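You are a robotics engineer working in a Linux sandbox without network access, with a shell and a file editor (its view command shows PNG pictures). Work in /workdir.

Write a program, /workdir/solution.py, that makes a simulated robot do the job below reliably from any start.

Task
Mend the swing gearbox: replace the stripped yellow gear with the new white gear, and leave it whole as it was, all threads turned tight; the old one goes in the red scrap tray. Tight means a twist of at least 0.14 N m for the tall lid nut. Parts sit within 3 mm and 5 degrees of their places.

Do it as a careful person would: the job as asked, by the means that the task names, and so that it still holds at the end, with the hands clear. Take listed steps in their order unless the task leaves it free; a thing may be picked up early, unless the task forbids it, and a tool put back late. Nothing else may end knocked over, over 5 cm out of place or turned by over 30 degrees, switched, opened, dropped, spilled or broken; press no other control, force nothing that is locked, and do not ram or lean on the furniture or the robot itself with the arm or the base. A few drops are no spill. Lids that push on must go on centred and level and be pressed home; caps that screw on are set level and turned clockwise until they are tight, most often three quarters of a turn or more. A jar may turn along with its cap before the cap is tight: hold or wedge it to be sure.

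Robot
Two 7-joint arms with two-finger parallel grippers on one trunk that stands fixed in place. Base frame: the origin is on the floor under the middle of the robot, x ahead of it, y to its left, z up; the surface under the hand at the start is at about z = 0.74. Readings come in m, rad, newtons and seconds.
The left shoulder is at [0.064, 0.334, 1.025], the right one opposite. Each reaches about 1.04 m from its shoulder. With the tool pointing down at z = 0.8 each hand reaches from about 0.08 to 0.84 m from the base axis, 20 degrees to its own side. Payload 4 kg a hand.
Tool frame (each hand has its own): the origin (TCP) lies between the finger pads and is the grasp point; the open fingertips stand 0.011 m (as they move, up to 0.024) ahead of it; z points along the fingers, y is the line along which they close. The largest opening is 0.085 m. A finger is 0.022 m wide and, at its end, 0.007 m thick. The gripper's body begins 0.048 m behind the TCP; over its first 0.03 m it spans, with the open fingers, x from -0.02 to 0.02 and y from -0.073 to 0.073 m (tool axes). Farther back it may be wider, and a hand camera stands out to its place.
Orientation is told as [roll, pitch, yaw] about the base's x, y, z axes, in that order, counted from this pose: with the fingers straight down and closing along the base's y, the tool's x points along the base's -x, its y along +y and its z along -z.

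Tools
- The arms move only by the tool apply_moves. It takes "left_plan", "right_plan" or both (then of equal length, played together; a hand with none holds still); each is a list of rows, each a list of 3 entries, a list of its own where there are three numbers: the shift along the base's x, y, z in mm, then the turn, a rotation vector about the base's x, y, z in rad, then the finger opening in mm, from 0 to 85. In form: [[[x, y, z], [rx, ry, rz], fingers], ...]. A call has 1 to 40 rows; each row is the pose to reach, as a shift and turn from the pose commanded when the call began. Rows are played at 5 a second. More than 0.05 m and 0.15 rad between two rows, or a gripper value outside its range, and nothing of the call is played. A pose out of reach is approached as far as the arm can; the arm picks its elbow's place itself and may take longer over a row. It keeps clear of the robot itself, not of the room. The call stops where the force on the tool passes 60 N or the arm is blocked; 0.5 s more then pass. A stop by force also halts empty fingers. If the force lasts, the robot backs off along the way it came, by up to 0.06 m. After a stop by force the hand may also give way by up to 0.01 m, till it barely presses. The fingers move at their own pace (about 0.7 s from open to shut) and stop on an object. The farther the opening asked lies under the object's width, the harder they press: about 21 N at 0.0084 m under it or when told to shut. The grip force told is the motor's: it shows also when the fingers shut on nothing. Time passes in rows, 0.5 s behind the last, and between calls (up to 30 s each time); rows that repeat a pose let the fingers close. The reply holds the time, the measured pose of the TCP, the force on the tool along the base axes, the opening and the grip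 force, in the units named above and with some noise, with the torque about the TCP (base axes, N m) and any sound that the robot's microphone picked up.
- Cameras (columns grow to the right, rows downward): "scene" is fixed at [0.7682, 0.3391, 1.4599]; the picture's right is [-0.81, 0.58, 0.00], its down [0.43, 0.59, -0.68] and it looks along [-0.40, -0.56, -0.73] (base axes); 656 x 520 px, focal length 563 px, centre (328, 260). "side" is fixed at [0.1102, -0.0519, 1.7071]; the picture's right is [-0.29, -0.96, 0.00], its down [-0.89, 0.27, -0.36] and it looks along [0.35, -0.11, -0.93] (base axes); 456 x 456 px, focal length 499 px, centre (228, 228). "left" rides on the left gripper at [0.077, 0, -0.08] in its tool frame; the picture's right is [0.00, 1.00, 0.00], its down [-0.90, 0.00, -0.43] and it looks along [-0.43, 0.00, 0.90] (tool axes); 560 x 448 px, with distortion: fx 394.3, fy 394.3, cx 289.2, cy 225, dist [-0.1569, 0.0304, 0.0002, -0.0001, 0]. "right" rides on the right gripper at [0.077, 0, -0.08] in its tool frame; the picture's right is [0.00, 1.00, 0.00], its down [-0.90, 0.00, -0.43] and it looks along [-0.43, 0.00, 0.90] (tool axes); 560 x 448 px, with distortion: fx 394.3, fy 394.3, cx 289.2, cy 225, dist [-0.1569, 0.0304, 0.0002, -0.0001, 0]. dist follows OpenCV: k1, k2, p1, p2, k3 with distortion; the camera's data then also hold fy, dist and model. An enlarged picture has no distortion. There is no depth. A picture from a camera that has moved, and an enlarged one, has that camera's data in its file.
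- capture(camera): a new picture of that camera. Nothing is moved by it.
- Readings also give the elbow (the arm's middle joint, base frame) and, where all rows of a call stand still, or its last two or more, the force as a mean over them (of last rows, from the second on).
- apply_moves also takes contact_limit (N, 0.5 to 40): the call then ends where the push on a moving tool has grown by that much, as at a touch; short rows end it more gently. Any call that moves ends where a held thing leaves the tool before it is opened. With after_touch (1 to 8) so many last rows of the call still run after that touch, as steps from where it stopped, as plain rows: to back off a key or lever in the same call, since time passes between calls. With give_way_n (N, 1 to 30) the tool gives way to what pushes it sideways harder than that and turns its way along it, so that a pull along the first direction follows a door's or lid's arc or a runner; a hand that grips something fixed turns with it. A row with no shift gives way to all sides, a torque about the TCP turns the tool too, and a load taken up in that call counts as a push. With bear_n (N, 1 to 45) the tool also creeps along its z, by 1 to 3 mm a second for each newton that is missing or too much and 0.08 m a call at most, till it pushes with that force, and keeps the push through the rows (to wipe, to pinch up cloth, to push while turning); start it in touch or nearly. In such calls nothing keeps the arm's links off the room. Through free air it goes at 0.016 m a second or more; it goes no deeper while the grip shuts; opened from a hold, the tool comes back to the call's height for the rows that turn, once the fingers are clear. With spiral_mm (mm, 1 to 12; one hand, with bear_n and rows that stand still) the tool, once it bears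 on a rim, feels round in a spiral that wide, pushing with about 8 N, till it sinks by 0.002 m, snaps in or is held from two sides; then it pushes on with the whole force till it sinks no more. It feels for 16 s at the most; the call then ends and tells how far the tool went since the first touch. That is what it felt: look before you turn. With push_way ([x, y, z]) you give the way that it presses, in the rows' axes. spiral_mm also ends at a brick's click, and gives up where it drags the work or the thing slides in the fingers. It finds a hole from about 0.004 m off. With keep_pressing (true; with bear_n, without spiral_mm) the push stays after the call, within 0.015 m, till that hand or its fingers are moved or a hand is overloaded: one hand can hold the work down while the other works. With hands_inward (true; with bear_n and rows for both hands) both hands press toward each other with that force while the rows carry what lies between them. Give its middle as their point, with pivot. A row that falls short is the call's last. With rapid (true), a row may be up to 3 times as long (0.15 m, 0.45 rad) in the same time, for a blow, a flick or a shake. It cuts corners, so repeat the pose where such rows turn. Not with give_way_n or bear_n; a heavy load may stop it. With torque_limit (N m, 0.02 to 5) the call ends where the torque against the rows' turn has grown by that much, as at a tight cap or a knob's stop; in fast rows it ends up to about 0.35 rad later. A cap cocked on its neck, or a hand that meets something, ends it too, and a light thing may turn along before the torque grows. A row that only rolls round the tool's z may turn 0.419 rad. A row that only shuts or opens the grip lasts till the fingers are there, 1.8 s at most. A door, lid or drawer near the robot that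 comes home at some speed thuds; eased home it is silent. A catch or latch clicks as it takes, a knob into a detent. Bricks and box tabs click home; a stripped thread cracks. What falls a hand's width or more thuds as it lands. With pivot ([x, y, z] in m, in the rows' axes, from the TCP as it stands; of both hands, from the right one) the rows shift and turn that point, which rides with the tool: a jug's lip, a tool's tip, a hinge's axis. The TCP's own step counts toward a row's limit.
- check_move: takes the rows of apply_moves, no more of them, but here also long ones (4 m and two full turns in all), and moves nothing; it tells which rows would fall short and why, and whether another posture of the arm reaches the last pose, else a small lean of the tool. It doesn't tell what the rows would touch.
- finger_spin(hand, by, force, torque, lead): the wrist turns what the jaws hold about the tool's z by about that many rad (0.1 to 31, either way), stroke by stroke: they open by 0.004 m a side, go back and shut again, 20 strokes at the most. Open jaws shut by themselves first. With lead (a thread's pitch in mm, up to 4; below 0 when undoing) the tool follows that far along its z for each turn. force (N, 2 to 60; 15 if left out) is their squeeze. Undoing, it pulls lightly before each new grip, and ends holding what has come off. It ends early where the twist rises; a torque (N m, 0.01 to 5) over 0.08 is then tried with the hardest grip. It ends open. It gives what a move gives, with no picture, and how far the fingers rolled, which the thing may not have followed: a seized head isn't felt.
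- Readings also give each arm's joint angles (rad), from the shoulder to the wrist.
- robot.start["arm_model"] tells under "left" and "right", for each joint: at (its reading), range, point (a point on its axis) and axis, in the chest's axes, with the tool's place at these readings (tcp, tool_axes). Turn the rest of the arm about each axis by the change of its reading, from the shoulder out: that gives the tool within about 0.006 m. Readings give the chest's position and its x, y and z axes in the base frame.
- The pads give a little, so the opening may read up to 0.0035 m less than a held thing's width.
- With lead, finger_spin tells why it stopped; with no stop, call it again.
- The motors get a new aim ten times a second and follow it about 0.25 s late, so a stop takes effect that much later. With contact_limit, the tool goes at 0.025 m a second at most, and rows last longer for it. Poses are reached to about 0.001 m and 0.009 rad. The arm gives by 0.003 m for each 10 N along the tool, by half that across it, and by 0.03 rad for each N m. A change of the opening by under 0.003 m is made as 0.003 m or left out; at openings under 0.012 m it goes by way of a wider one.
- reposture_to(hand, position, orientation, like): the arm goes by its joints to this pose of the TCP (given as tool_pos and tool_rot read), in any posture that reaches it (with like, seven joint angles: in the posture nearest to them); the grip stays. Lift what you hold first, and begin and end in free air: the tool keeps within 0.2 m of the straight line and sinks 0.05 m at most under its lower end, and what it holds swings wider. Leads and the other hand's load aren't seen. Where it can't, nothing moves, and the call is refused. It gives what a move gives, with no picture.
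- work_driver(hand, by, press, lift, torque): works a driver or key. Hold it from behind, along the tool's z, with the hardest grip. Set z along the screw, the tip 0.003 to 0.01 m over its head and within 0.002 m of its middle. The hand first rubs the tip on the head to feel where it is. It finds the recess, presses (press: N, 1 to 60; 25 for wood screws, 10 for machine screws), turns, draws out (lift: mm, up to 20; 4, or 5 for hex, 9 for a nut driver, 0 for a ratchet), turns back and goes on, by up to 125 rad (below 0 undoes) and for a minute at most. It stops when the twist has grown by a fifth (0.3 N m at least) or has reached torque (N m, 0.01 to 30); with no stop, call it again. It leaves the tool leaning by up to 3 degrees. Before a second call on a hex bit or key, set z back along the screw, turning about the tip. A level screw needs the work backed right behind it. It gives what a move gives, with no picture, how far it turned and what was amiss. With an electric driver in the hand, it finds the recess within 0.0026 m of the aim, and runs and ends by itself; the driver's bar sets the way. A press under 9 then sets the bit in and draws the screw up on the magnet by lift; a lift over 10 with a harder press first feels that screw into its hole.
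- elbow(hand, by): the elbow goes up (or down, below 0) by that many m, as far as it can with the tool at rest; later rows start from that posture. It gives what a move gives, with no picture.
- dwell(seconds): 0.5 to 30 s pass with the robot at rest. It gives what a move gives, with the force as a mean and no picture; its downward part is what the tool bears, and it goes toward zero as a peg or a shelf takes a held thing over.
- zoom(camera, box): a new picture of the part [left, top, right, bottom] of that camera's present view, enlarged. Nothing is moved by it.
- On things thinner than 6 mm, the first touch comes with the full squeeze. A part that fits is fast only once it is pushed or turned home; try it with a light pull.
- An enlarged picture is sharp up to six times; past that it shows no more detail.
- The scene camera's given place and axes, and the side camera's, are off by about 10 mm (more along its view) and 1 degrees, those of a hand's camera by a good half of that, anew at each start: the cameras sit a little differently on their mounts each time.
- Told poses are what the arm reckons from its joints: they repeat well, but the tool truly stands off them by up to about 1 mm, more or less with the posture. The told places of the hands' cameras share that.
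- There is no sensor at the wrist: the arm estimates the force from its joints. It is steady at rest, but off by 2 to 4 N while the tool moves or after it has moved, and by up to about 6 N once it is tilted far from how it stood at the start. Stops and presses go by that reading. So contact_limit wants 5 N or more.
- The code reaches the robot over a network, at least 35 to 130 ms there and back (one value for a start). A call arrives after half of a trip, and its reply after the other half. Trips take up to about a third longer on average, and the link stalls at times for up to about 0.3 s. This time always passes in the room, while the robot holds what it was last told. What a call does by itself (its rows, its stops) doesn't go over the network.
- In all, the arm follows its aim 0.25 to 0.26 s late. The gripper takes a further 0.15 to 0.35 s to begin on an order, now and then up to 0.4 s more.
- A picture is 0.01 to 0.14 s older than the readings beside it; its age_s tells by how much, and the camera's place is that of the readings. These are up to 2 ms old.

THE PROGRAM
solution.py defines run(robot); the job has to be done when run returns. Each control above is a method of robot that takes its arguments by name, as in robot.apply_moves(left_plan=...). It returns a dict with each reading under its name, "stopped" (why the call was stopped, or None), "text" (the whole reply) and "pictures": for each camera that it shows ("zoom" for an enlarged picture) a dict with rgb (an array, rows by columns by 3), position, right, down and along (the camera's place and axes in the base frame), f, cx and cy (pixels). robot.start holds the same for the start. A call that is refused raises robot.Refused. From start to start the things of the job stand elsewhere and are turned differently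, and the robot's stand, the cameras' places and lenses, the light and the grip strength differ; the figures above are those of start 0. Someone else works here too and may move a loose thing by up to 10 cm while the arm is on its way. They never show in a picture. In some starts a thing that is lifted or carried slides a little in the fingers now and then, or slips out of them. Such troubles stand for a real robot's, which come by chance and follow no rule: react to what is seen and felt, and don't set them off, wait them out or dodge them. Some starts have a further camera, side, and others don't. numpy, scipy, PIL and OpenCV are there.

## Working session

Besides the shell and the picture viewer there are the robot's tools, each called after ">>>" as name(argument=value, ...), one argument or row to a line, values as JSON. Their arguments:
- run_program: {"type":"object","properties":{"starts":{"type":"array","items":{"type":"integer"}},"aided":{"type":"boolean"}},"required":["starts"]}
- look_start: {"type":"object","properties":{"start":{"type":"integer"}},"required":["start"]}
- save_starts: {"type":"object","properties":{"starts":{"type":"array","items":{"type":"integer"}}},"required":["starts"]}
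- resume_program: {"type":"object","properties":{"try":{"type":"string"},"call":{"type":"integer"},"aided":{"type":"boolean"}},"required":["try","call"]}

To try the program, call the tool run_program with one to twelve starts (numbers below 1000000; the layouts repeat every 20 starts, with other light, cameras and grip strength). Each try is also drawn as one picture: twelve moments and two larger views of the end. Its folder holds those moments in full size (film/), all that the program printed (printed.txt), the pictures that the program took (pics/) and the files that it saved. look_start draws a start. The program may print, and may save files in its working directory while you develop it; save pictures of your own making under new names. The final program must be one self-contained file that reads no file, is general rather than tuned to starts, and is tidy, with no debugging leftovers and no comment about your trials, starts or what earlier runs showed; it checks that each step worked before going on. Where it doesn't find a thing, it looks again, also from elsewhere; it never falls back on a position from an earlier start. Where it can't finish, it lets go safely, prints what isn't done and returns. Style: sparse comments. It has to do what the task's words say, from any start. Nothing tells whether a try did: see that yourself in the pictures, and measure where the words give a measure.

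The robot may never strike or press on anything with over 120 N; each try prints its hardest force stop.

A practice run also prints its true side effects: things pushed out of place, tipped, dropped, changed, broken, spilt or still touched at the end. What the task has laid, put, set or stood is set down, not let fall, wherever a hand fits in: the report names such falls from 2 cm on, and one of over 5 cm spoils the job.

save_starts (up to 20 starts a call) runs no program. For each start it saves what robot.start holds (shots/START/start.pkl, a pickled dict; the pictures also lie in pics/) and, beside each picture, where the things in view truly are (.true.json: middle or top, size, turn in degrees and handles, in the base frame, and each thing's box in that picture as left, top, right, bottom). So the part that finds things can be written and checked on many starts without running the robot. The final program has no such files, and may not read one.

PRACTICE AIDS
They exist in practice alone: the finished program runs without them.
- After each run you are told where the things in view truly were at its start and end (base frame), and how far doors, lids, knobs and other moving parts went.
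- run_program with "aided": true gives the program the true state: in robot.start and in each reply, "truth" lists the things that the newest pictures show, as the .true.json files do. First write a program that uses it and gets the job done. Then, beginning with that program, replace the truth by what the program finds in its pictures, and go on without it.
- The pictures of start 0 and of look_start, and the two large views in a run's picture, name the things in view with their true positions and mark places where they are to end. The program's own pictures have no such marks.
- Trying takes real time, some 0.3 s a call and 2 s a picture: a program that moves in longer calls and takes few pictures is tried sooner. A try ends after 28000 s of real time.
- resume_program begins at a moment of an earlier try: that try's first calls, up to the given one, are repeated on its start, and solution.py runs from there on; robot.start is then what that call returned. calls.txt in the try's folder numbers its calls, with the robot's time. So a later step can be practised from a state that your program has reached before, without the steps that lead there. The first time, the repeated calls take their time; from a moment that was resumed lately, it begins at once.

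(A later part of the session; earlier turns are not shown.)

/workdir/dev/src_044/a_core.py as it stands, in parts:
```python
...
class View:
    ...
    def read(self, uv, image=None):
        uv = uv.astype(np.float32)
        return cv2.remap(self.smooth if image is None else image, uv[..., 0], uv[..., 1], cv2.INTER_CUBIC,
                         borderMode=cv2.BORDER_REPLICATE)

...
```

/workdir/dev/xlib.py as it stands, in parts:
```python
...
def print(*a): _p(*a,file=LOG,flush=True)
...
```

>>> run_program(
  starts=[84,85,86,87,88,89,90,91,92,93,94,95],
)

```text
start 84: the program ran to its end; ended at 2349 s after 1085 calls; force stops 0; side effects: none; picture: runs/044_start84/film.png
truly, at the start (base frame, m): new white gear middle [0.251, 0.055, 0.757], turned 151.0 degrees; gearbox lid middle [0.39, -0.157, 0.816], turned -90.0 degrees; tall lid nut middle [0.39, -0.108, 0.822], turned -90.0 degrees; tall lid nut middle [0.39, -0.206, 0.822], turned -90.0 degrees; blue swing knob middle [0.39, -0.15, 0.851], turned -90.0 degrees; scrap top [0.349, -0.318, 0.744], turned -117.0 degrees; table fan motor middle [0.439, -0.147, 0.795], turned -90.0 degrees; gearbox parts board middle [0.36, 0.067, 0.75], turned -102.0 degrees; red scrap tray middle [0.349, -0.318, 0.754], turned -117.0 degrees; gearbox leaflet middle [0.71, -0.158, 0.873], turned -92.0 degrees
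truly, at the end (base frame, m): new white gear middle [0.39, -0.15, 0.802], turned 90.0 degrees; gearbox lid middle [0.39, -0.157, 0.816], turned -90.0 degrees; tall lid nut middle [0.39, -0.108, 0.822], turned -73.0 degrees; tall lid nut middle [0.39, -0.206, 0.822], turned -6.0 degrees; blue swing knob middle [0.37, -0.089, 0.76], turned -125.0 degrees; stripped yellow gear middle [0.349, -0.317, 0.754], turned 1.0 degrees; scrap top [0.349, -0.318, 0.744], turned -117.0 degrees; table fan motor middle [0.439, -0.147, 0.795], turned -90.0 degrees; red scrap tray middle [0.349, -0.318, 0.754], turned -117.0 degrees; gearbox parts board middle [0.36, 0.067, 0.75], turned -102.0 degrees; gearbox leaflet middle [0.71, -0.158, 0.873], turned -92.0 degrees; red work shorts middle [0.437, 0.395, 0.767], its own corners (two of the hem, then the upper outer ends) [[0.48, 0.357, 0.741], [0.475, 0.484, 0.741], [0.477, 0.425, 0.753], [0.526, 0.395, 0.741]], the middle of its top edge [0.461, 0.536, 0.774], 24% lying open
Stopped: the knob was not found. Not done: fit the knob

start 85: the program ran to its end; ended at 1057 s after 475 calls; force stops 0; side effects: none; picture: runs/044_start85/film.png
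truly, at the start (base frame, m): new white gear middle [0.259, -0.259, 0.75], turned -43.0 degrees; gearbox lid middle [0.39, -0.257, 0.816], turned -90.0 degrees; tall lid nut middle [0.39, -0.208, 0.822], turned -90.0 degrees; tall lid nut middle [0.39, -0.306, 0.822], turned -90.0 degrees; blue swing knob middle [0.39, -0.25, 0.851], turned -90.0 degrees; scrap top [0.308, -0.426, 0.744], turned -70.0 degrees; gearbox leaflet middle [0.675, -0.164, 0.873], turned -89.0 degrees; red scrap tray middle [0.308, -0.426, 0.754], turned -70.0 degrees; table fan motor middle [0.439, -0.247, 0.795], turned -90.0 degrees; gearbox parts board middle [0.355, -0.065, 0.75], turned -90.0 degrees
truly, at the end (base frame, m): new white gear middle [0.39, -0.25, 0.802], turned -69.0 degrees; gearbox lid middle [0.39, -0.257, 0.816], turned -90.0 degrees; tall lid nut middle [0.39, -0.208, 0.822], turned -4.0 degrees; tall lid nut middle [0.39, -0.306, 0.822], turned -74.0 degrees; blue swing knob middle [0.39, -0.25, 0.851], turned -90.0 degrees; stripped yellow gear middle [0.324, -0.421, 0.754], turned -2.0 degrees; scrap top [0.308, -0.426, 0.744], turned -70.0 degrees; table fan motor middle [0.439, -0.247, 0.795], turned -90.0 degrees; gearbox parts board middle [0.355, -0.065, 0.75], turned -90.0 degrees; gearbox leaflet middle [0.675, -0.164, 0.873], turned -89.0 degrees; red scrap tray middle [0.308, -0.426, 0.754], turned -70.0 degrees; red work shorts middle [0.437, 0.295, 0.767], its own corners (two of the hem, then the upper outer ends) [[0.48, 0.257, 0.741], [0.475, 0.384, 0.741], [0.478, 0.325, 0.753], [0.526, 0.295, 0.741]], the middle of its top edge [0.461, 0.436, 0.774], 24% lying open
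The gearbox is mended and the old gear is in the tray.

start 86: the program ran to its end; ended at 981 s after 425 calls; force stops 0; side effects: none; picture: runs/044_start86/film.png
truly, at the start (base frame, m): new white gear middle [0.296, 0.022, 0.762], turned -97.0 degrees; gearbox lid middle [0.39, -0.157, 0.816], turned -90.0 degrees; tall lid nut middle [0.39, -0.108, 0.822], turned -90.0 degrees; tall lid nut middle [0.39, -0.206, 0.822], turned -90.0 degrees; blue swing knob middle [0.39, -0.15, 0.851], turned -90.0 degrees; scrap top [0.301, -0.34, 0.744], turned -80.0 degrees; red scrap tray middle [0.301, -0.34, 0.754], turned -80.0 degrees; gearbox parts board middle [0.333, 0.065, 0.75], turned -106.0 degrees; table fan motor middle [0.439, -0.147, 0.795], turned -90.0 degrees
truly, at the end (base frame, m): new white gear middle [0.39, -0.151, 0.802], turned -106.0 degrees; gearbox lid middle [0.391, -0.158, 0.816], turned -90.0 degrees; tall lid nut middle [0.39, -0.108, 0.822], turned 3.0 degrees; tall lid nut middle [0.39, -0.206, 0.822], turned 6.0 degrees; blue swing knob middle [0.39, -0.15, 0.851], turned -90.0 degrees; stripped yellow gear middle [0.334, -0.334, 0.754], turned 5.0 degrees; scrap top [0.301, -0.34, 0.744], turned -80.0 degrees; table fan motor middle [0.439, -0.147, 0.795], turned -90.0 degrees; gearbox parts board middle [0.333, 0.065, 0.75], turned -106.0 degrees; red scrap tray middle [0.301, -0.34, 0.754], turned -80.0 degrees; gearbox leaflet middle [0.741, -0.084, 0.873], turned -82.0 degrees; red work shorts middle [0.437, 0.395, 0.767], its own corners (two of the hem, then the upper outer ends) [[0.48, 0.357, 0.741], [0.475, 0.484, 0.741], [0.478, 0.425, 0.753], [0.526, 0.395, 0.741]], the middle of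 its top edge [0.461, 0.536, 0.774], 24% lying open
The gearbox is mended and the old gear is in the tray.

start 87: the program ran to its end; ended at 947 s after 402 calls; force stops 0; side effects: none; picture: runs/044_start87/film.png
truly, at the start (base frame, m): new white gear middle [0.311, -0.121, 0.75], turned -99.0 degrees; gearbox lid middle [0.39, -0.157, 0.816], turned -90.0 degrees; tall lid nut middle [0.39, -0.108, 0.822], turned -90.0 degrees; tall lid nut middle [0.39, -0.206, 0.822], turned -90.0 degrees; blue swing knob middle [0.39, -0.15, 0.851], turned -90.0 degrees; scrap top [0.396, -0.326, 0.744], turned -127.0 degrees; gearbox parts board middle [0.355, 0.035, 0.75], turned -90.0 degrees; red scrap tray middle [0.396, -0.326, 0.754], turned -127.0 degrees; table fan motor middle [0.439, -0.147, 0.795], turned -90.0 degrees; gearbox leaflet middle [0.731, -0.103, 0.873], turned -92.0 degrees
truly, at the end (base frame, m): new white gear middle [0.39, -0.15, 0.802], turned -117.0 degrees; gearbox lid middle [0.39, -0.158, 0.817], turned -90.0 degrees; tall lid nut middle [0.39, -0.108, 0.822], turned -66.0 degrees; tall lid nut middle [0.39, -0.206, 0.822], turned -16.0 degrees; blue swing knob middle [0.39, -0.15, 0.851], turned -69.0 degrees; stripped yellow gear middle [0.384, -0.316, 0.754], turned 6.0 degrees; scrap top [0.396, -0.326, 0.744], turned -127.0 degrees; table fan motor middle [0.439, -0.147, 0.795], turned -90.0 degrees; gearbox parts board middle [0.355, 0.035, 0.75], turned -90.0 degrees; red scrap tray middle [0.396, -0.326, 0.754], turned -127.0 degrees; gearbox leaflet middle [0.731, -0.103, 0.873], turned -92.0 degrees; red work shorts middle [0.437, 0.395, 0.767], its own corners (two of the hem, then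 the upper outer ends) [[0.48, 0.357, 0.741], [0.475, 0.484, 0.741], [0.478, 0.425, 0.753], [0.526, 0.395, 0.741]], the middle of its top edge [0.461, 0.536, 0.774], 24% lying open
The gearbox is mended and the old gear is in the tray.

start 88: the program ran to its end; ended at 1009 s after 425 calls; force stops 0; side effects: none; picture: runs/044_start88/film.png
truly, at the start (base frame, m): new white gear middle [0.565, 0.09, 0.762], turned -43.0 degrees; gearbox lid middle [0.39, -0.157, 0.816], turned -90.0 degrees; tall lid nut middle [0.39, -0.108, 0.822], turned -90.0 degrees; tall lid nut middle [0.39, -0.206, 0.822], turned -90.0 degrees; blue swing knob middle [0.39, -0.15, 0.851], turned -90.0 degrees; scrap top [0.439, -0.316, 0.744], turned -79.0 degrees; gearbox leaflet middle [0.723, -0.125, 0.873], turned -93.0 degrees; gearbox parts board middle [0.464, 0.077, 0.75], turned -59.0 degrees; table fan motor middle [0.439, -0.147, 0.795], turned -90.0 degrees; red scrap tray middle [0.439, -0.316, 0.754], turned -79.0 degrees
truly, at the end (base frame, m): new white gear middle [0.39, -0.15, 0.802], turned -139.0 degrees; gearbox lid middle [0.39, -0.157, 0.816], turned -90.0 degrees; tall lid nut middle [0.39, -0.108, 0.822], turned 4.0 degrees; tall lid nut middle [0.39, -0.206, 0.822], turned -10.0 degrees; blue swing knob middle [0.39, -0.15, 0.851], turned -90.0 degrees; stripped yellow gear middle [0.439, -0.315, 0.754], turned 6.0 degrees; scrap top [0.439, -0.316, 0.744], turned -79.0 degrees; table fan motor middle [0.439, -0.147, 0.795], turned -90.0 degrees; red scrap tray middle [0.439, -0.316, 0.754], turned -79.0 degrees; gearbox parts board middle [0.464, 0.077, 0.75], turned -59.0 degrees; gearbox leaflet middle [0.723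, -0.125, 0.873], turned -93.0 degrees; red work shorts middle [0.437, 0.395, 0.767], its own corners (two of the hem, then the upper outer ends) [[0.48, 0.357, 0.741], [0.475, 0.484, 0.741], [0.478, 0.425, 0.753], [0.526, 0.395, 0.741]], the middle of its top edge [0.461, 0.536, 0.774], 24% lying open
The gearbox is mended and the old gear is in the tray.

start 89: the program ran to its end; ended at 1035 s after 465 calls; force stops 0; side effects: none; picture: runs/044_start89/film.png
truly, at the start (base frame, m): new white gear middle [0.355, 0.016, 0.762], turned -160.0 degrees; gearbox lid middle [0.39, -0.157, 0.816], turned -90.0 degrees; tall lid nut middle [0.39, -0.108, 0.822], turned -90.0 degrees; tall lid nut middle [0.39, -0.206, 0.822], turned -90.0 degrees; blue swing knob middle [0.39, -0.15, 0.851], turned -90.0 degrees; scrap top [0.427, -0.387, 0.744], turned -61.0 degrees; table fan motor middle [0.439, -0.147, 0.795], turned -90.0 degrees; gearbox parts board middle [0.348, 0.056, 0.75], turned -125.0 degrees; red scrap tray middle [0.427, -0.387, 0.754], turned -61.0 degrees; gearbox leaflet middle [0.683, -0.196, 0.873], turned -88.0 degrees
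truly, at the end (base frame, m): new white gear middle [0.39, -0.15, 0.802], turned -172.0 degrees; gearbox lid middle [0.391, -0.157, 0.816], turned -90.0 degrees; tall lid nut middle [0.39, -0.108, 0.822], turned 19.0 degrees; tall lid nut middle [0.39, -0.206, 0.822], turned 14.0 degrees; blue swing knob middle [0.39, -0.15, 0.851], turned -70.0 degrees; stripped yellow gear middle [0.428, -0.387, 0.754], turned 7.0 degrees; scrap top [0.427, -0.387, 0.744], turned -61.0 degrees; table fan motor middle [0.439, -0.147, 0.795], turned -90.0 degrees; gearbox parts board middle [0.347, 0.056, 0.75], turned -125.0 degrees; gearbox leaflet middle [0.683, -0.196, 0.873], turned -88.0 degrees; red scrap tray middle [0.427, -0.387, 0.754], turned -61.0 degrees; red work shorts middle [0.437, 0.395, 0.767], its own corners (two of the hem, then the upper outer ends) [[0.48, 0.357, 0.741], [0.475, 0.484, 0.741], [0.478, 0.425, 0.753], [0.526, 0.395, 0.741]], the middle of its top edge [0.461, 0.536, 0.774], 24% lying open
The gearbox is mended and the old gear is in the tray.

start 90: the program ran to its end; ended at 975 s after 448 calls; force stops 0; side effects: none; picture: runs/044_start90/film.png
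truly, at the start (base frame, m): new white gear middle [0.281, 0.013, 0.762], turned -148.0 degrees; gearbox lid middle [0.39, -0.207, 0.816], turned -90.0 degrees; tall lid nut middle [0.39, -0.158, 0.822], turned -90.0 degrees; tall lid nut middle [0.39, -0.256, 0.822], turned -90.0 degrees; blue swing knob middle [0.39, -0.2, 0.851], turned -90.0 degrees; scrap top [0.359, -0.409, 0.744], turned -85.0 degrees; gearbox parts board middle [0.359, -0.015, 0.75], turned -106.0 degrees; red scrap tray middle [0.359, -0.409, 0.754], turned -85.0 degrees; table fan motor middle [0.439, -0.197, 0.795], turned -90.0 degrees
truly, at the end (base frame, m): new white gear middle [0.39, -0.2, 0.802], turned -57.0 degrees; gearbox lid middle [0.39, -0.207, 0.816], turned -90.0 degrees; tall lid nut middle [0.39, -0.158, 0.822], turned 19.0 degrees; tall lid nut middle [0.39, -0.256, 0.822], turned 20.0 degrees; blue swing knob middle [0.39, -0.2, 0.851], turned -89.0 degrees; stripped yellow gear middle [0.36, -0.409, 0.754], turned 0.0 degrees; scrap top [0.359, -0.409, 0.744], turned -85.0 degrees; table fan motor middle [0.439, -0.197, 0.795], turned -90.0 degrees; gearbox parts board middle [0.359, -0.015, 0.75], turned -106.0 degrees; gearbox leaflet middle [0.728, -0.215, 0.873], turned -94.0 degrees; red scrap tray middle [0.359, -0.409, 0.754], turned -85.0 degrees; red work shorts middle [0.437, 0.345, 0.767], its own corners (two of the hem, then the upper outer ends) [[0.48, 0.307, 0.741], [0.475, 0.434, 0.741], [0.478, 0.375, 0.753], [0.526, 0.345, 0.741]], the middle of its top edge [0.461, 0.486, 0.774], 24% lying open
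The gearbox is mended and the old gear is in the tray.

start 91: the program ran to its end; ended at 937 s after 401 calls; force stops 0; side effects: none; picture: runs/044_start91/film.png
truly, at the start (base frame, m): new white gear middle [0.314, -0.069, 0.75], turned -126.0 degrees; gearbox lid middle [0.39, -0.157, 0.816], turned -90.0 degrees; tall lid nut middle [0.39, -0.108, 0.822], turned -90.0 degrees; tall lid nut middle [0.39, -0.206, 0.822], turned -90.0 degrees; blue swing knob middle [0.39, -0.15, 0.851], turned -90.0 degrees; scrap top [0.379, -0.375, 0.744], turned -113.0 degrees; gearbox leaflet middle [0.677, -0.14, 0.873], turned -79.0 degrees; table fan motor middle [0.439, -0.147, 0.795], turned -90.0 degrees; red scrap tray middle [0.379, -0.375, 0.754], turned -113.0 degrees; gearbox parts board middle [0.355, 0.035, 0.75], turned -90.0 degrees
truly, at the end (base frame, m): new white gear middle [0.39, -0.151, 0.802], turned -122.0 degrees; gearbox lid middle [0.389, -0.157, 0.817], turned -90.0 degrees; tall lid nut middle [0.39, -0.109, 0.822], turned -65.0 degrees; tall lid nut middle [0.39, -0.207, 0.822], turned 56.0 degrees; blue swing knob middle [0.39, -0.151, 0.851], turned -90.0 degrees; stripped yellow gear middle [0.383, -0.376, 0.754], turned 4.0 degrees; scrap top [0.379, -0.375, 0.744], turned -113.0 degrees; table fan motor middle [0.439, -0.147, 0.795], turned -90.0 degrees; gearbox parts board middle [0.355, 0.035, 0.75], turned -90.0 degrees; gearbox leaflet middle [0.677, -0.14, 0.873], turned -79.0 degrees; red scrap tray middle [0.379, -0.375, 0.754], turned -113.0 degrees; red work shorts middle [0.437, 0.395, 0.767], its own corners (two of the hem, then the upper outer ends) [[0.48, 0.357, 0.741], [0.475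, 0.484, 0.741], [0.477, 0.425, 0.753], [0.526, 0.395, 0.741]], the middle of its top edge [0.461, 0.536, 0.774], 24% lying open
The gearbox is mended and the old gear is in the tray.

start 92: the program ran to its end; ended at 945 s after 395 calls; force stops 0; side effects: none; picture: runs/044_start92/film.png
truly, at the start (base frame, m): new white gear middle [0.297, -0.184, 0.75], turned 138.0 degrees; gearbox lid middle [0.39, -0.157, 0.816], turned -90.0 degrees; tall lid nut middle [0.39, -0.108, 0.822], turned -90.0 degrees; tall lid nut middle [0.39, -0.206, 0.822], turned -90.0 degrees; blue swing knob middle [0.39, -0.15, 0.851], turned -90.0 degrees; scrap top [0.455, -0.353, 0.744], turned -96.0 degrees; table fan motor middle [0.439, -0.147, 0.795], turned -90.0 degrees; gearbox parts board middle [0.355, 0.035, 0.75], turned -90.0 degrees; red scrap tray middle [0.455, -0.353, 0.754], turned -96.0 degrees; gearbox leaflet middle [0.686, -0.092, 0.873], turned -104.0 degrees
truly, at the end (base frame, m): new white gear middle [0.39, -0.15, 0.802], turned 139.0 degrees; gearbox lid middle [0.391, -0.157, 0.816], turned -90.0 degrees; tall lid nut middle [0.39, -0.108, 0.822], turned -11.0 degrees; tall lid nut middle [0.39, -0.206, 0.822], turned -10.0 degrees; blue swing knob middle [0.39, -0.15, 0.851], turned -90.0 degrees; stripped yellow gear middle [0.456, -0.352, 0.754], turned 5.0 degrees; scrap top [0.455, -0.353, 0.744], turned -96.0 degrees; table fan motor middle [0.439, -0.147, 0.795], turned -90.0 degrees; gearbox parts board middle [0.354, 0.034, 0.75], turned -90.0 degrees; gearbox leaflet middle [0.686, -0.092, 0.873], turned -104.0 degrees; red scrap tray middle [0.455, -0.353, 0.754], turned -96.0 degrees; red work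 shorts middle [0.437, 0.395, 0.767], its own corners (two of the hem, then the upper outer ends) [[0.48, 0.357, 0.741], [0.475, 0.484, 0.741], [0.478, 0.425, 0.753], [0.526, 0.395, 0.741]], the middle of its top edge [0.461, 0.536, 0.774], 24% lying open
The gearbox is mended and the old gear is in the tray.

start 93: the program ran to its end; ended at 992 s after 429 calls; force stops 0; side effects: none; picture: runs/044_start93/film.png
truly, at the start (base frame, m): new white gear middle [0.35, 0.063, 0.762], turned 58.0 degrees; gearbox lid middle [0.39, -0.157, 0.816], turned -90.0 degrees; tall lid nut middle [0.39, -0.108, 0.822], turned -90.0 degrees; tall lid nut middle [0.39, -0.206, 0.822], turned -90.0 degrees; blue swing knob middle [0.39, -0.15, 0.851], turned -90.0 degrees; scrap top [0.498, -0.37, 0.744], turned -100.0 degrees; gearbox parts board middle [0.335, 0.08, 0.75], turned -123.0 degrees; table fan motor middle [0.439, -0.147, 0.795], turned -90.0 degrees; red scrap tray middle [0.498, -0.37, 0.754], turned -100.0 degrees; gearbox leaflet middle [0.723, -0.171, 0.873], turned -98.0 degrees
truly, at the end (base frame, m): new white gear middle [0.39, -0.15, 0.802], turned 57.0 degrees; gearbox lid middle [0.39, -0.156, 0.816], turned -90.0 degrees; tall lid nut middle [0.39, -0.108, 0.822], turned -67.0 degrees; tall lid nut middle [0.39, -0.206, 0.822], turned -67.0 degrees; blue swing knob middle [0.39, -0.15, 0.851], turned -90.0 degrees; stripped yellow gear middle [0.499, -0.37, 0.754], turned 1.0 degrees; scrap top [0.498, -0.37, 0.744], turned -100.0 degrees; table fan motor middle [0.439, -0.147, 0.795], turned -90.0 degrees; gearbox parts board middle [0.335, 0.081, 0.75], turned -122.0 degrees; gearbox leaflet middle [0.723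, -0.171, 0.873], turned -98.0 degrees; red scrap tray middle [0.498, -0.37, 0.754], turned -100.0 degrees; red work shorts middle [0.437, 0.395, 0.767], its own corners (two of the hem, then the upper outer ends) [[0.48, 0.357, 0.741], [0.475, 0.484, 0.741], [0.478, 0.425, 0.753], [0.526, 0.395, 0.741]], the middle of its top edge [0.461, 0.536, 0.774], 24% lying open
The gearbox is mended and the old gear is in the tray.

start 94: the program ran to its end; ended at 1076 s after 515 calls; force stops 0; side effects: none; picture: runs/044_start94/film.png
truly, at the start (base frame, m): new white gear middle [0.382, 0.069, 0.762], turned 91.0 degrees; gearbox lid middle [0.39, -0.157, 0.816], turned -90.0 degrees; tall lid nut middle [0.39, -0.108, 0.822], turned -90.0 degrees; tall lid nut middle [0.39, -0.206, 0.822], turned -90.0 degrees; blue swing knob middle [0.39, -0.15, 0.851], turned -90.0 degrees; scrap top [0.455, -0.355, 0.744], turned -71.0 degrees; gearbox parts board middle [0.473, 0.043, 0.75], turned -72.0 degrees; table fan motor middle [0.439, -0.147, 0.795], turned -90.0 degrees; red scrap tray middle [0.455, -0.355, 0.754], turned -71.0 degrees; gearbox leaflet middle [0.733, -0.208, 0.873], turned -87.0 degrees
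truly, at the end (base frame, m): new white gear middle [0.39, -0.15, 0.802], turned 90.0 degrees; gearbox lid middle [0.389, -0.157, 0.816], turned -90.0 degrees; tall lid nut middle [0.389, -0.108, 0.822], turned -6.0 degrees; tall lid nut middle [0.389, -0.206, 0.822], turned -73.0 degrees; blue swing knob middle [0.389, -0.15, 0.851], turned -177.0 degrees; stripped yellow gear middle [0.455, -0.355, 0.754], turned -3.0 degrees; scrap top [0.455, -0.355, 0.744], turned -71.0 degrees; table fan motor middle [0.438, -0.147, 0.795], turned -90.0 degrees; gearbox parts board middle [0.473, 0.043, 0.75], turned -73.0 degrees; red scrap tray middle [0.455, -0.355, 0.754], turned -71.0 degrees; gearbox leaflet middle [0.733, -0.208, 0.873], turned -87.0 degrees; red work shorts middle [0.437, 0.395, 0.767], its own corners (two of the hem, then the upper outer ends) [[0.48, 0.357, 0.741], [0.475, 0.484, 0.741], [0.477, 0.425, 0.753], [0.526, 0.395, 0.741]], the middle of its top edge [0.461, 0.536, 0.774], 24% lying open
The gearbox is mended and the old gear is in the tray.

start 95: the program ran to its end; ended at 989 s after 428 calls; force stops 0; side effects: none; picture: runs/044_start95/film.png
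truly, at the start (base frame, m): new white gear middle [0.413, -0.002, 0.762], turned -17.0 degrees; gearbox lid middle [0.39, -0.157, 0.816], turned -90.0 degrees; tall lid nut middle [0.39, -0.108, 0.822], turned -90.0 degrees; tall lid nut middle [0.39, -0.206, 0.822], turned -90.0 degrees; blue swing knob middle [0.39, -0.15, 0.851], turned -90.0 degrees; scrap top [0.483, -0.378, 0.744], turned -80.0 degrees; table fan motor middle [0.439, -0.147, 0.795], turned -90.0 degrees; gearbox parts board middle [0.397, 0.056, 0.75], turned -78.0 degrees; red scrap tray middle [0.483, -0.378, 0.754], turned -80.0 degrees; gearbox leaflet middle [0.705, -0.078, 0.873], turned -87.0 degrees
truly, at the end (base frame, m): new white gear middle [0.39, -0.15, 0.802], turned -24.0 degrees; gearbox lid middle [0.391, -0.157, 0.816], turned -90.0 degrees; tall lid nut middle [0.39, -0.108, 0.822], turned 3.0 degrees; tall lid nut middle [0.39, -0.206, 0.822], turned 3.0 degrees; blue swing knob middle [0.39, -0.15, 0.851], turned -89.0 degrees; stripped yellow gear middle [0.484, -0.378, 0.754], turned 4.0 degrees; scrap top [0.483, -0.378, 0.744], turned -80.0 degrees; table fan motor middle [0.439, -0.147, 0.795], turned -90.0 degrees; gearbox parts board middle [0.395, 0.058, 0.75], turned -78.0 degrees; gearbox leaflet middle [0.705, -0.078, 0.873], turned -87.0 degrees; red scrap tray middle [0.483, -0.378, 0.754], turned -80.0 degrees; red work shorts middle [0.437, 0.395, 0.767], its own corners (two of the hem, then the upper outer ends) [[0.48, 0.357, 0.741], [0.475, 0.484, 0.741], [0.478, 0.425, 0.753], [0.526, 0.395, 0.741]], the middle of its top edge [0.461, 0.536, 0.774], 24% lying open
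The gearbox is mended and the old gear is in the tray.
```

View /workdir/runs/044_start84/film.png

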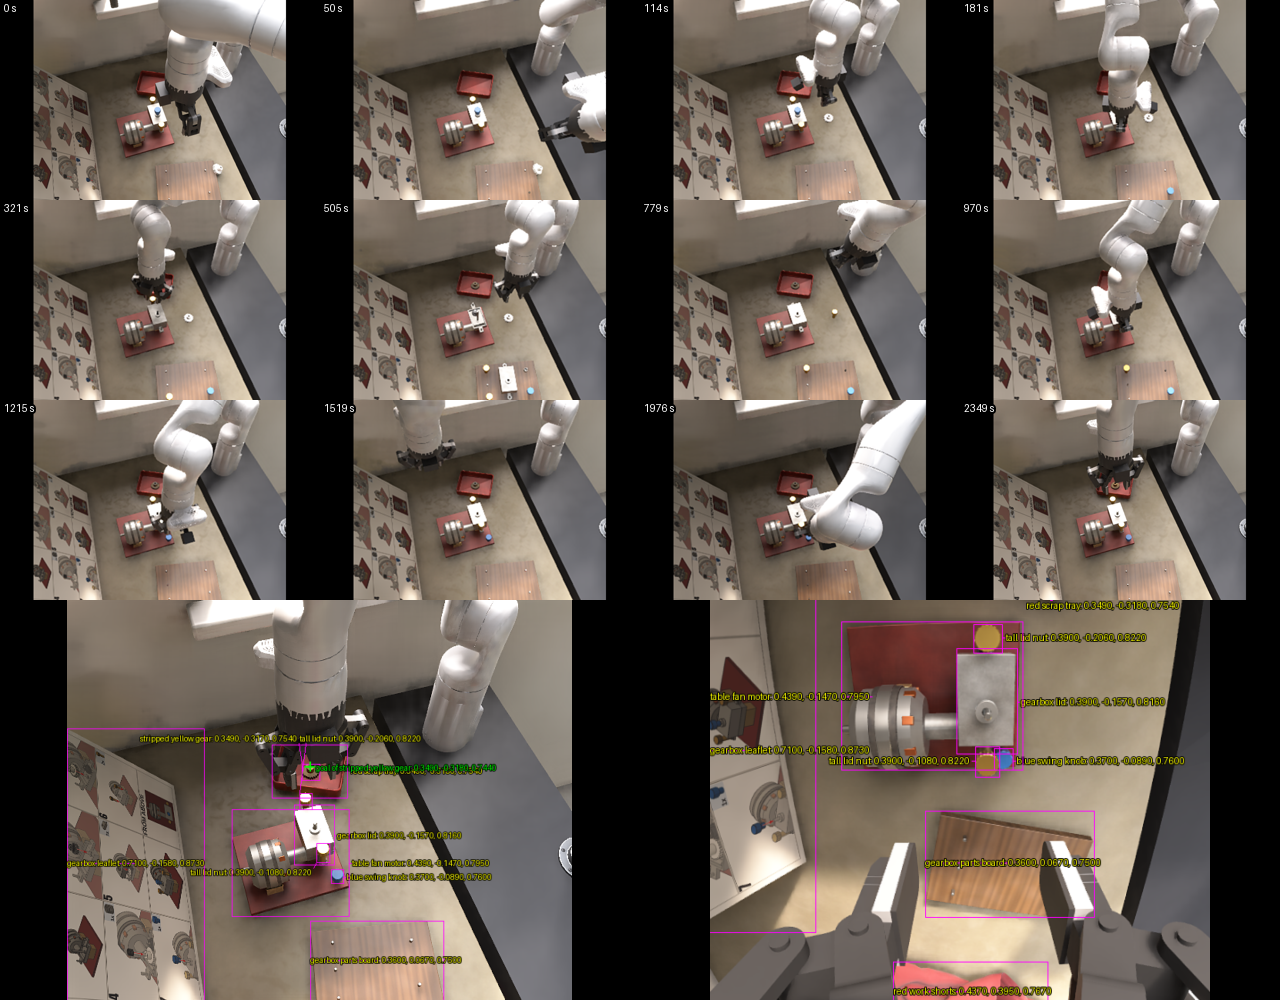

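```bash
cd /workdir; head -3 runs/044_start84/calls.txt | cut -c1-200; awk '{print $1,$2,$3,$4,$5,$6}' runs/044_start84/calls.txt | grep -n "finger_spin" | tail -3; ls runs/044_start84/pics | wc -l; ls runs/044_start84/pics | tail -3; cat /tmp/mm.py
```

```text
1 3.7 s apply_moves
2 6.5 s reposture_to
3 7.4 s apply_moves
525:525 1103.2 s finger_spin  
528:528 1117.5 s finger_spin  
531:531 1132.4 s finger_spin  
1062
998_right.png
999_zoom.json
999_zoom.png
import sys,cv2,numpy as np,glob
d=sys.argv[1]; ids=sys.argv[2].split(',')
ims=[]
for i in ids:
    f=glob.glob(f'runs/{d}/pics/{int(i):03d}_*.png')[0]
    im=cv2.resize(cv2.imread(f),(480,384)); cv2.putText(im,i,(5,20),0,0.7,(0,255,255),2); ims.append(im)
while len(ims)%4: ims.append(np.zeros_like(ims[0]))
cv2.imwrite('/tmp/m.png',np.vstack([np.hstack(ims[i:i+4]) for i in range(0,len(ims),4)]))
```

```bash
cd /workdir; python3 - <<'E'
import json,glob,numpy as np
L=open('runs/044_start84/calls.txt').read().split('\n')
print(L[530:534])
out=[]
for l in L[531:]:
    p=l.split()
    if len(p)>=4: out.append((int(p[0]),p[1],p[3][:1] if p[3]!='apply_moves' else 'm',' '.join(p[4:])))
s=''
for n,t,k,r in out:
    s+= (f' [{n}:{t}]' if n%20==0 else '')+k+(f'({r[:40]})' if r else '')
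print(s)
E
```

```text
['531 1132.4 s finger_spin', '532 1133.4 s apply_moves', '533 1135.0 s apply_moves', '534 1135.0 s capture']
mmczcmmc [540:1142.7]zmmmmcmmmmczmczmczmc [560:1169.6]zmczmczmczzzzmczmczm [580:1202.4]czcmmczmczzzzmczmczm [600:1248.5]czmczmczmczmczmczmcz [620:1292.5]mczmczmczmczmczmczmc [640:1344.5]zzzmczzzmrmczmczmczm [660:1402.6]czmczmczmczmczzzzmcz [680:1452.5]mczmczmczzmczmrmczmc [700:1495.1]zmczzzmczmczmczmczmc [720:1553.3]zzzmczmczmczmczzzzmc [740:1595.6]zzcmmczmczmczmczmczm [760:1632.7]czmczmczmczmczmczmcz [780:1676.0]mczmrmczzzzzzzmrmczm [800:1725.0]czmczmczzzmczzzmczmc [820:1769.0]zmczmczzzzzmrmczmczm [840:1805.3]czmczzzzzmczmczmczmc [860:1849.5]zzmczmczmczmrmczzzmc [880:1894.7]zmczmczmczmczzzmczmc [900:1927.1]zmczmczzzmczzcmmczmc [920:1973.0]zmczmczmczmczmczmczm [940:2011.5]czmczmczmczmczmrmczz [960:2055.4]zzzzmrmczmczmczmczzz [980:2106.0]mczzzmczmczmczmczzzz [1000:2145.3]zmczmczmczmczzzzzzmr [1020:2191.8]mczmczmczmczzmczmrmc [1040:2234.6]zmczmczzzmczmczmczmc [1060:2287.9]zmczzzmczmczmczmczzz [1080:2328.2]zmczzm
```

```bash
cd /workdir; ls runs/044_start84/pics | grep png | awk -F_ '$1>=533 && $1<=600' | tr '\n' ' '; python3 /tmp/mm.py 044_start84 535,541,546,551,553,554,556,557,559,560,562,563,565,566,568,569
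```

```text
538_right.png 539_zoom.png 543_right.png 544_zoom.png 552_right.png 553_zoom.png 590_right.png 591_zoom.png 595_right.png 596_zoom.png Traceback (most recent call last):
  File "/tmp/mm.py", line 5, in <module>
    f=glob.glob(f'runs/{d}/pics/{int(i):03d}_*.png')[0]
      ~~~~~~~~~~~~~~~~~~~~~~~~~~~~~~~~~~~~~~~~~~~~~~^^^
IndexError: list index out of range
```

```bash
cd /workdir; ls runs/044_start84/pics | grep png | sort -n | sed 's/_right.png/r/;s/_zoom.png/z/' | tr '\n' ' ' | cut -c1-2600; grep -c "capture\|zoom" runs/044_start84/calls.txt
```

```text
000_left.png 000r 000_scene.png 000_side.png 005r 007r 010r 013r 015r 017r 020r 022r 025r 030r 033r 035r 038r 039z 041r 042z 045r 046z 048r 049z 062r 063z 080r 081z 084r 085z 087r 088z 091r 092z 095r 096z 106r 107z 113r 114z 119r 120z 159r 160z 165r 166z 170r 171z 207r 208z 214r 215z 219r 220z 229r 230z 235r 236z 242r 243z 252r 253z 258r 259z 263r 264z 275r 276z 281r 282z 287r 288z 290r 291z 293r 294z 296r 297z 299r 300z 305r 306z 314r 315z 320r 321z 326r 327z 335r 336z 341r 342z 347r 348z 358r 359z 361r 362z 364r 365z 367r 368z 371r 372z 374r 375z 377r 378z 382r 383z 392r 393z 398r 399z 403r 404z 415r 416z 418r 419z 421r 422z 424r 425z 427r 428z 430r 431z 433r 434z 436r 437z 439r 440z 442r 443z 448r 449z 467r 468z 469z 470z 471z 472z 473z 474z 478r 479z 481r 482z 484r 485z 490r 491z 499r 500z 538r 539z 543r 544z 552r 553z 590r 591z 595r 596z 607r 608z 610r 611z 613r 614z 616r 617z 619r 620z 622r 623z 625r 626z 627z 628z 629z 631r 632z 634r 635z 637r 638z 643r 644z 646r 647z 648z 649z 650z 652r 653z 655r 656z 658r 659z 661r 662z 664r 665z 667r 668z 670r 671z 674r 675z 677r 678z 680r 681z 683r 684z 686r 687z 689r 690z 692r 693z 695r 696z 698r 699z 700z 702z 704r 705z 706z 707z 711r 712z 714r 715z 717r 718z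 720r 721z 723r 724z 726r 727z 729r 730z 733r 734z 735z 736z 737z 739r 740z 742r 743z 745r 746z 748r 749z 750z 752r 753z 757r 758z 760r 761z 764r 765z 766z 767z 769r 770z 772r 773z 775r 776z 778r 779z 781r 782z 783z 784z 786r 787z 789r 790z 792r 793z 795r 796z 797z 798z 799z 801r 802z 803z 808r 809z 811r 812z 814r 815z 817r 818z 820r 821z 823r 824z 826r 827z 829r 830z 832r 833z 835r 836z 838r 839z 841r 842z 844r 845z 850r 851z 852z 853z 854z 855z 856z 857z 861r 862z 864r 865z 867r 868z 870r 871z 872z 873z 875r 876z 877z 878z 880r 881z 883r 884z 886r 887z 890r 891z 892z 893z 894z 895z 899r 900z 902r 903z 905r 906z 908r 909z 910z 911z 912z 913z 915r 916z 918r 919z 921r 922z 924r 925z 926z 928r 929z 931r 932z 934r 935z 940r 941z 942z 943z 945r 946z 948r 949z 951r 952z 954r 955z 957r 958z 959z 960z 962r 963z 965r 966z 968r 969z 971r 972z 973z 974z 976r 977z 978z 982r 983z 985r 986z 989r 990z 992r 993z 995r 996z 998r 999z 1001r 1002z 1004r 1005z 1007r 1008z 1010r 1011z 1013r 1014z 1016r 1017z 1019r 1020z 1024r 1025z 1026z 1027z 1028z 1029z 1030z 1034r 1035z 1037r 1038z 1041r 1042z 1044r 1045z 1046z 1047z 1049r 1050z 1051z 1052z 1054r 1055z 1057r 1058z 1060r 1061z 1063r 1064z 1065z 1066z 1067z 1068z 1070r 1071z 1073r 1074z 1076r 1077z 1079r 1080z 1081z 1082z 1083z 1084z 1085z 1089r 1090z 1093r 1094z 1096r 1097z 1099r 1100z 1101z 1103r 1104z 1108r 1109z 1111r 1
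527
```

```bash
cd /workdir; python3 /tmp/mm.py 044_start84 595,596,607,625,626,627,632,635,638,643,644,646,647,653,656,659
```

```text
(no output)
```

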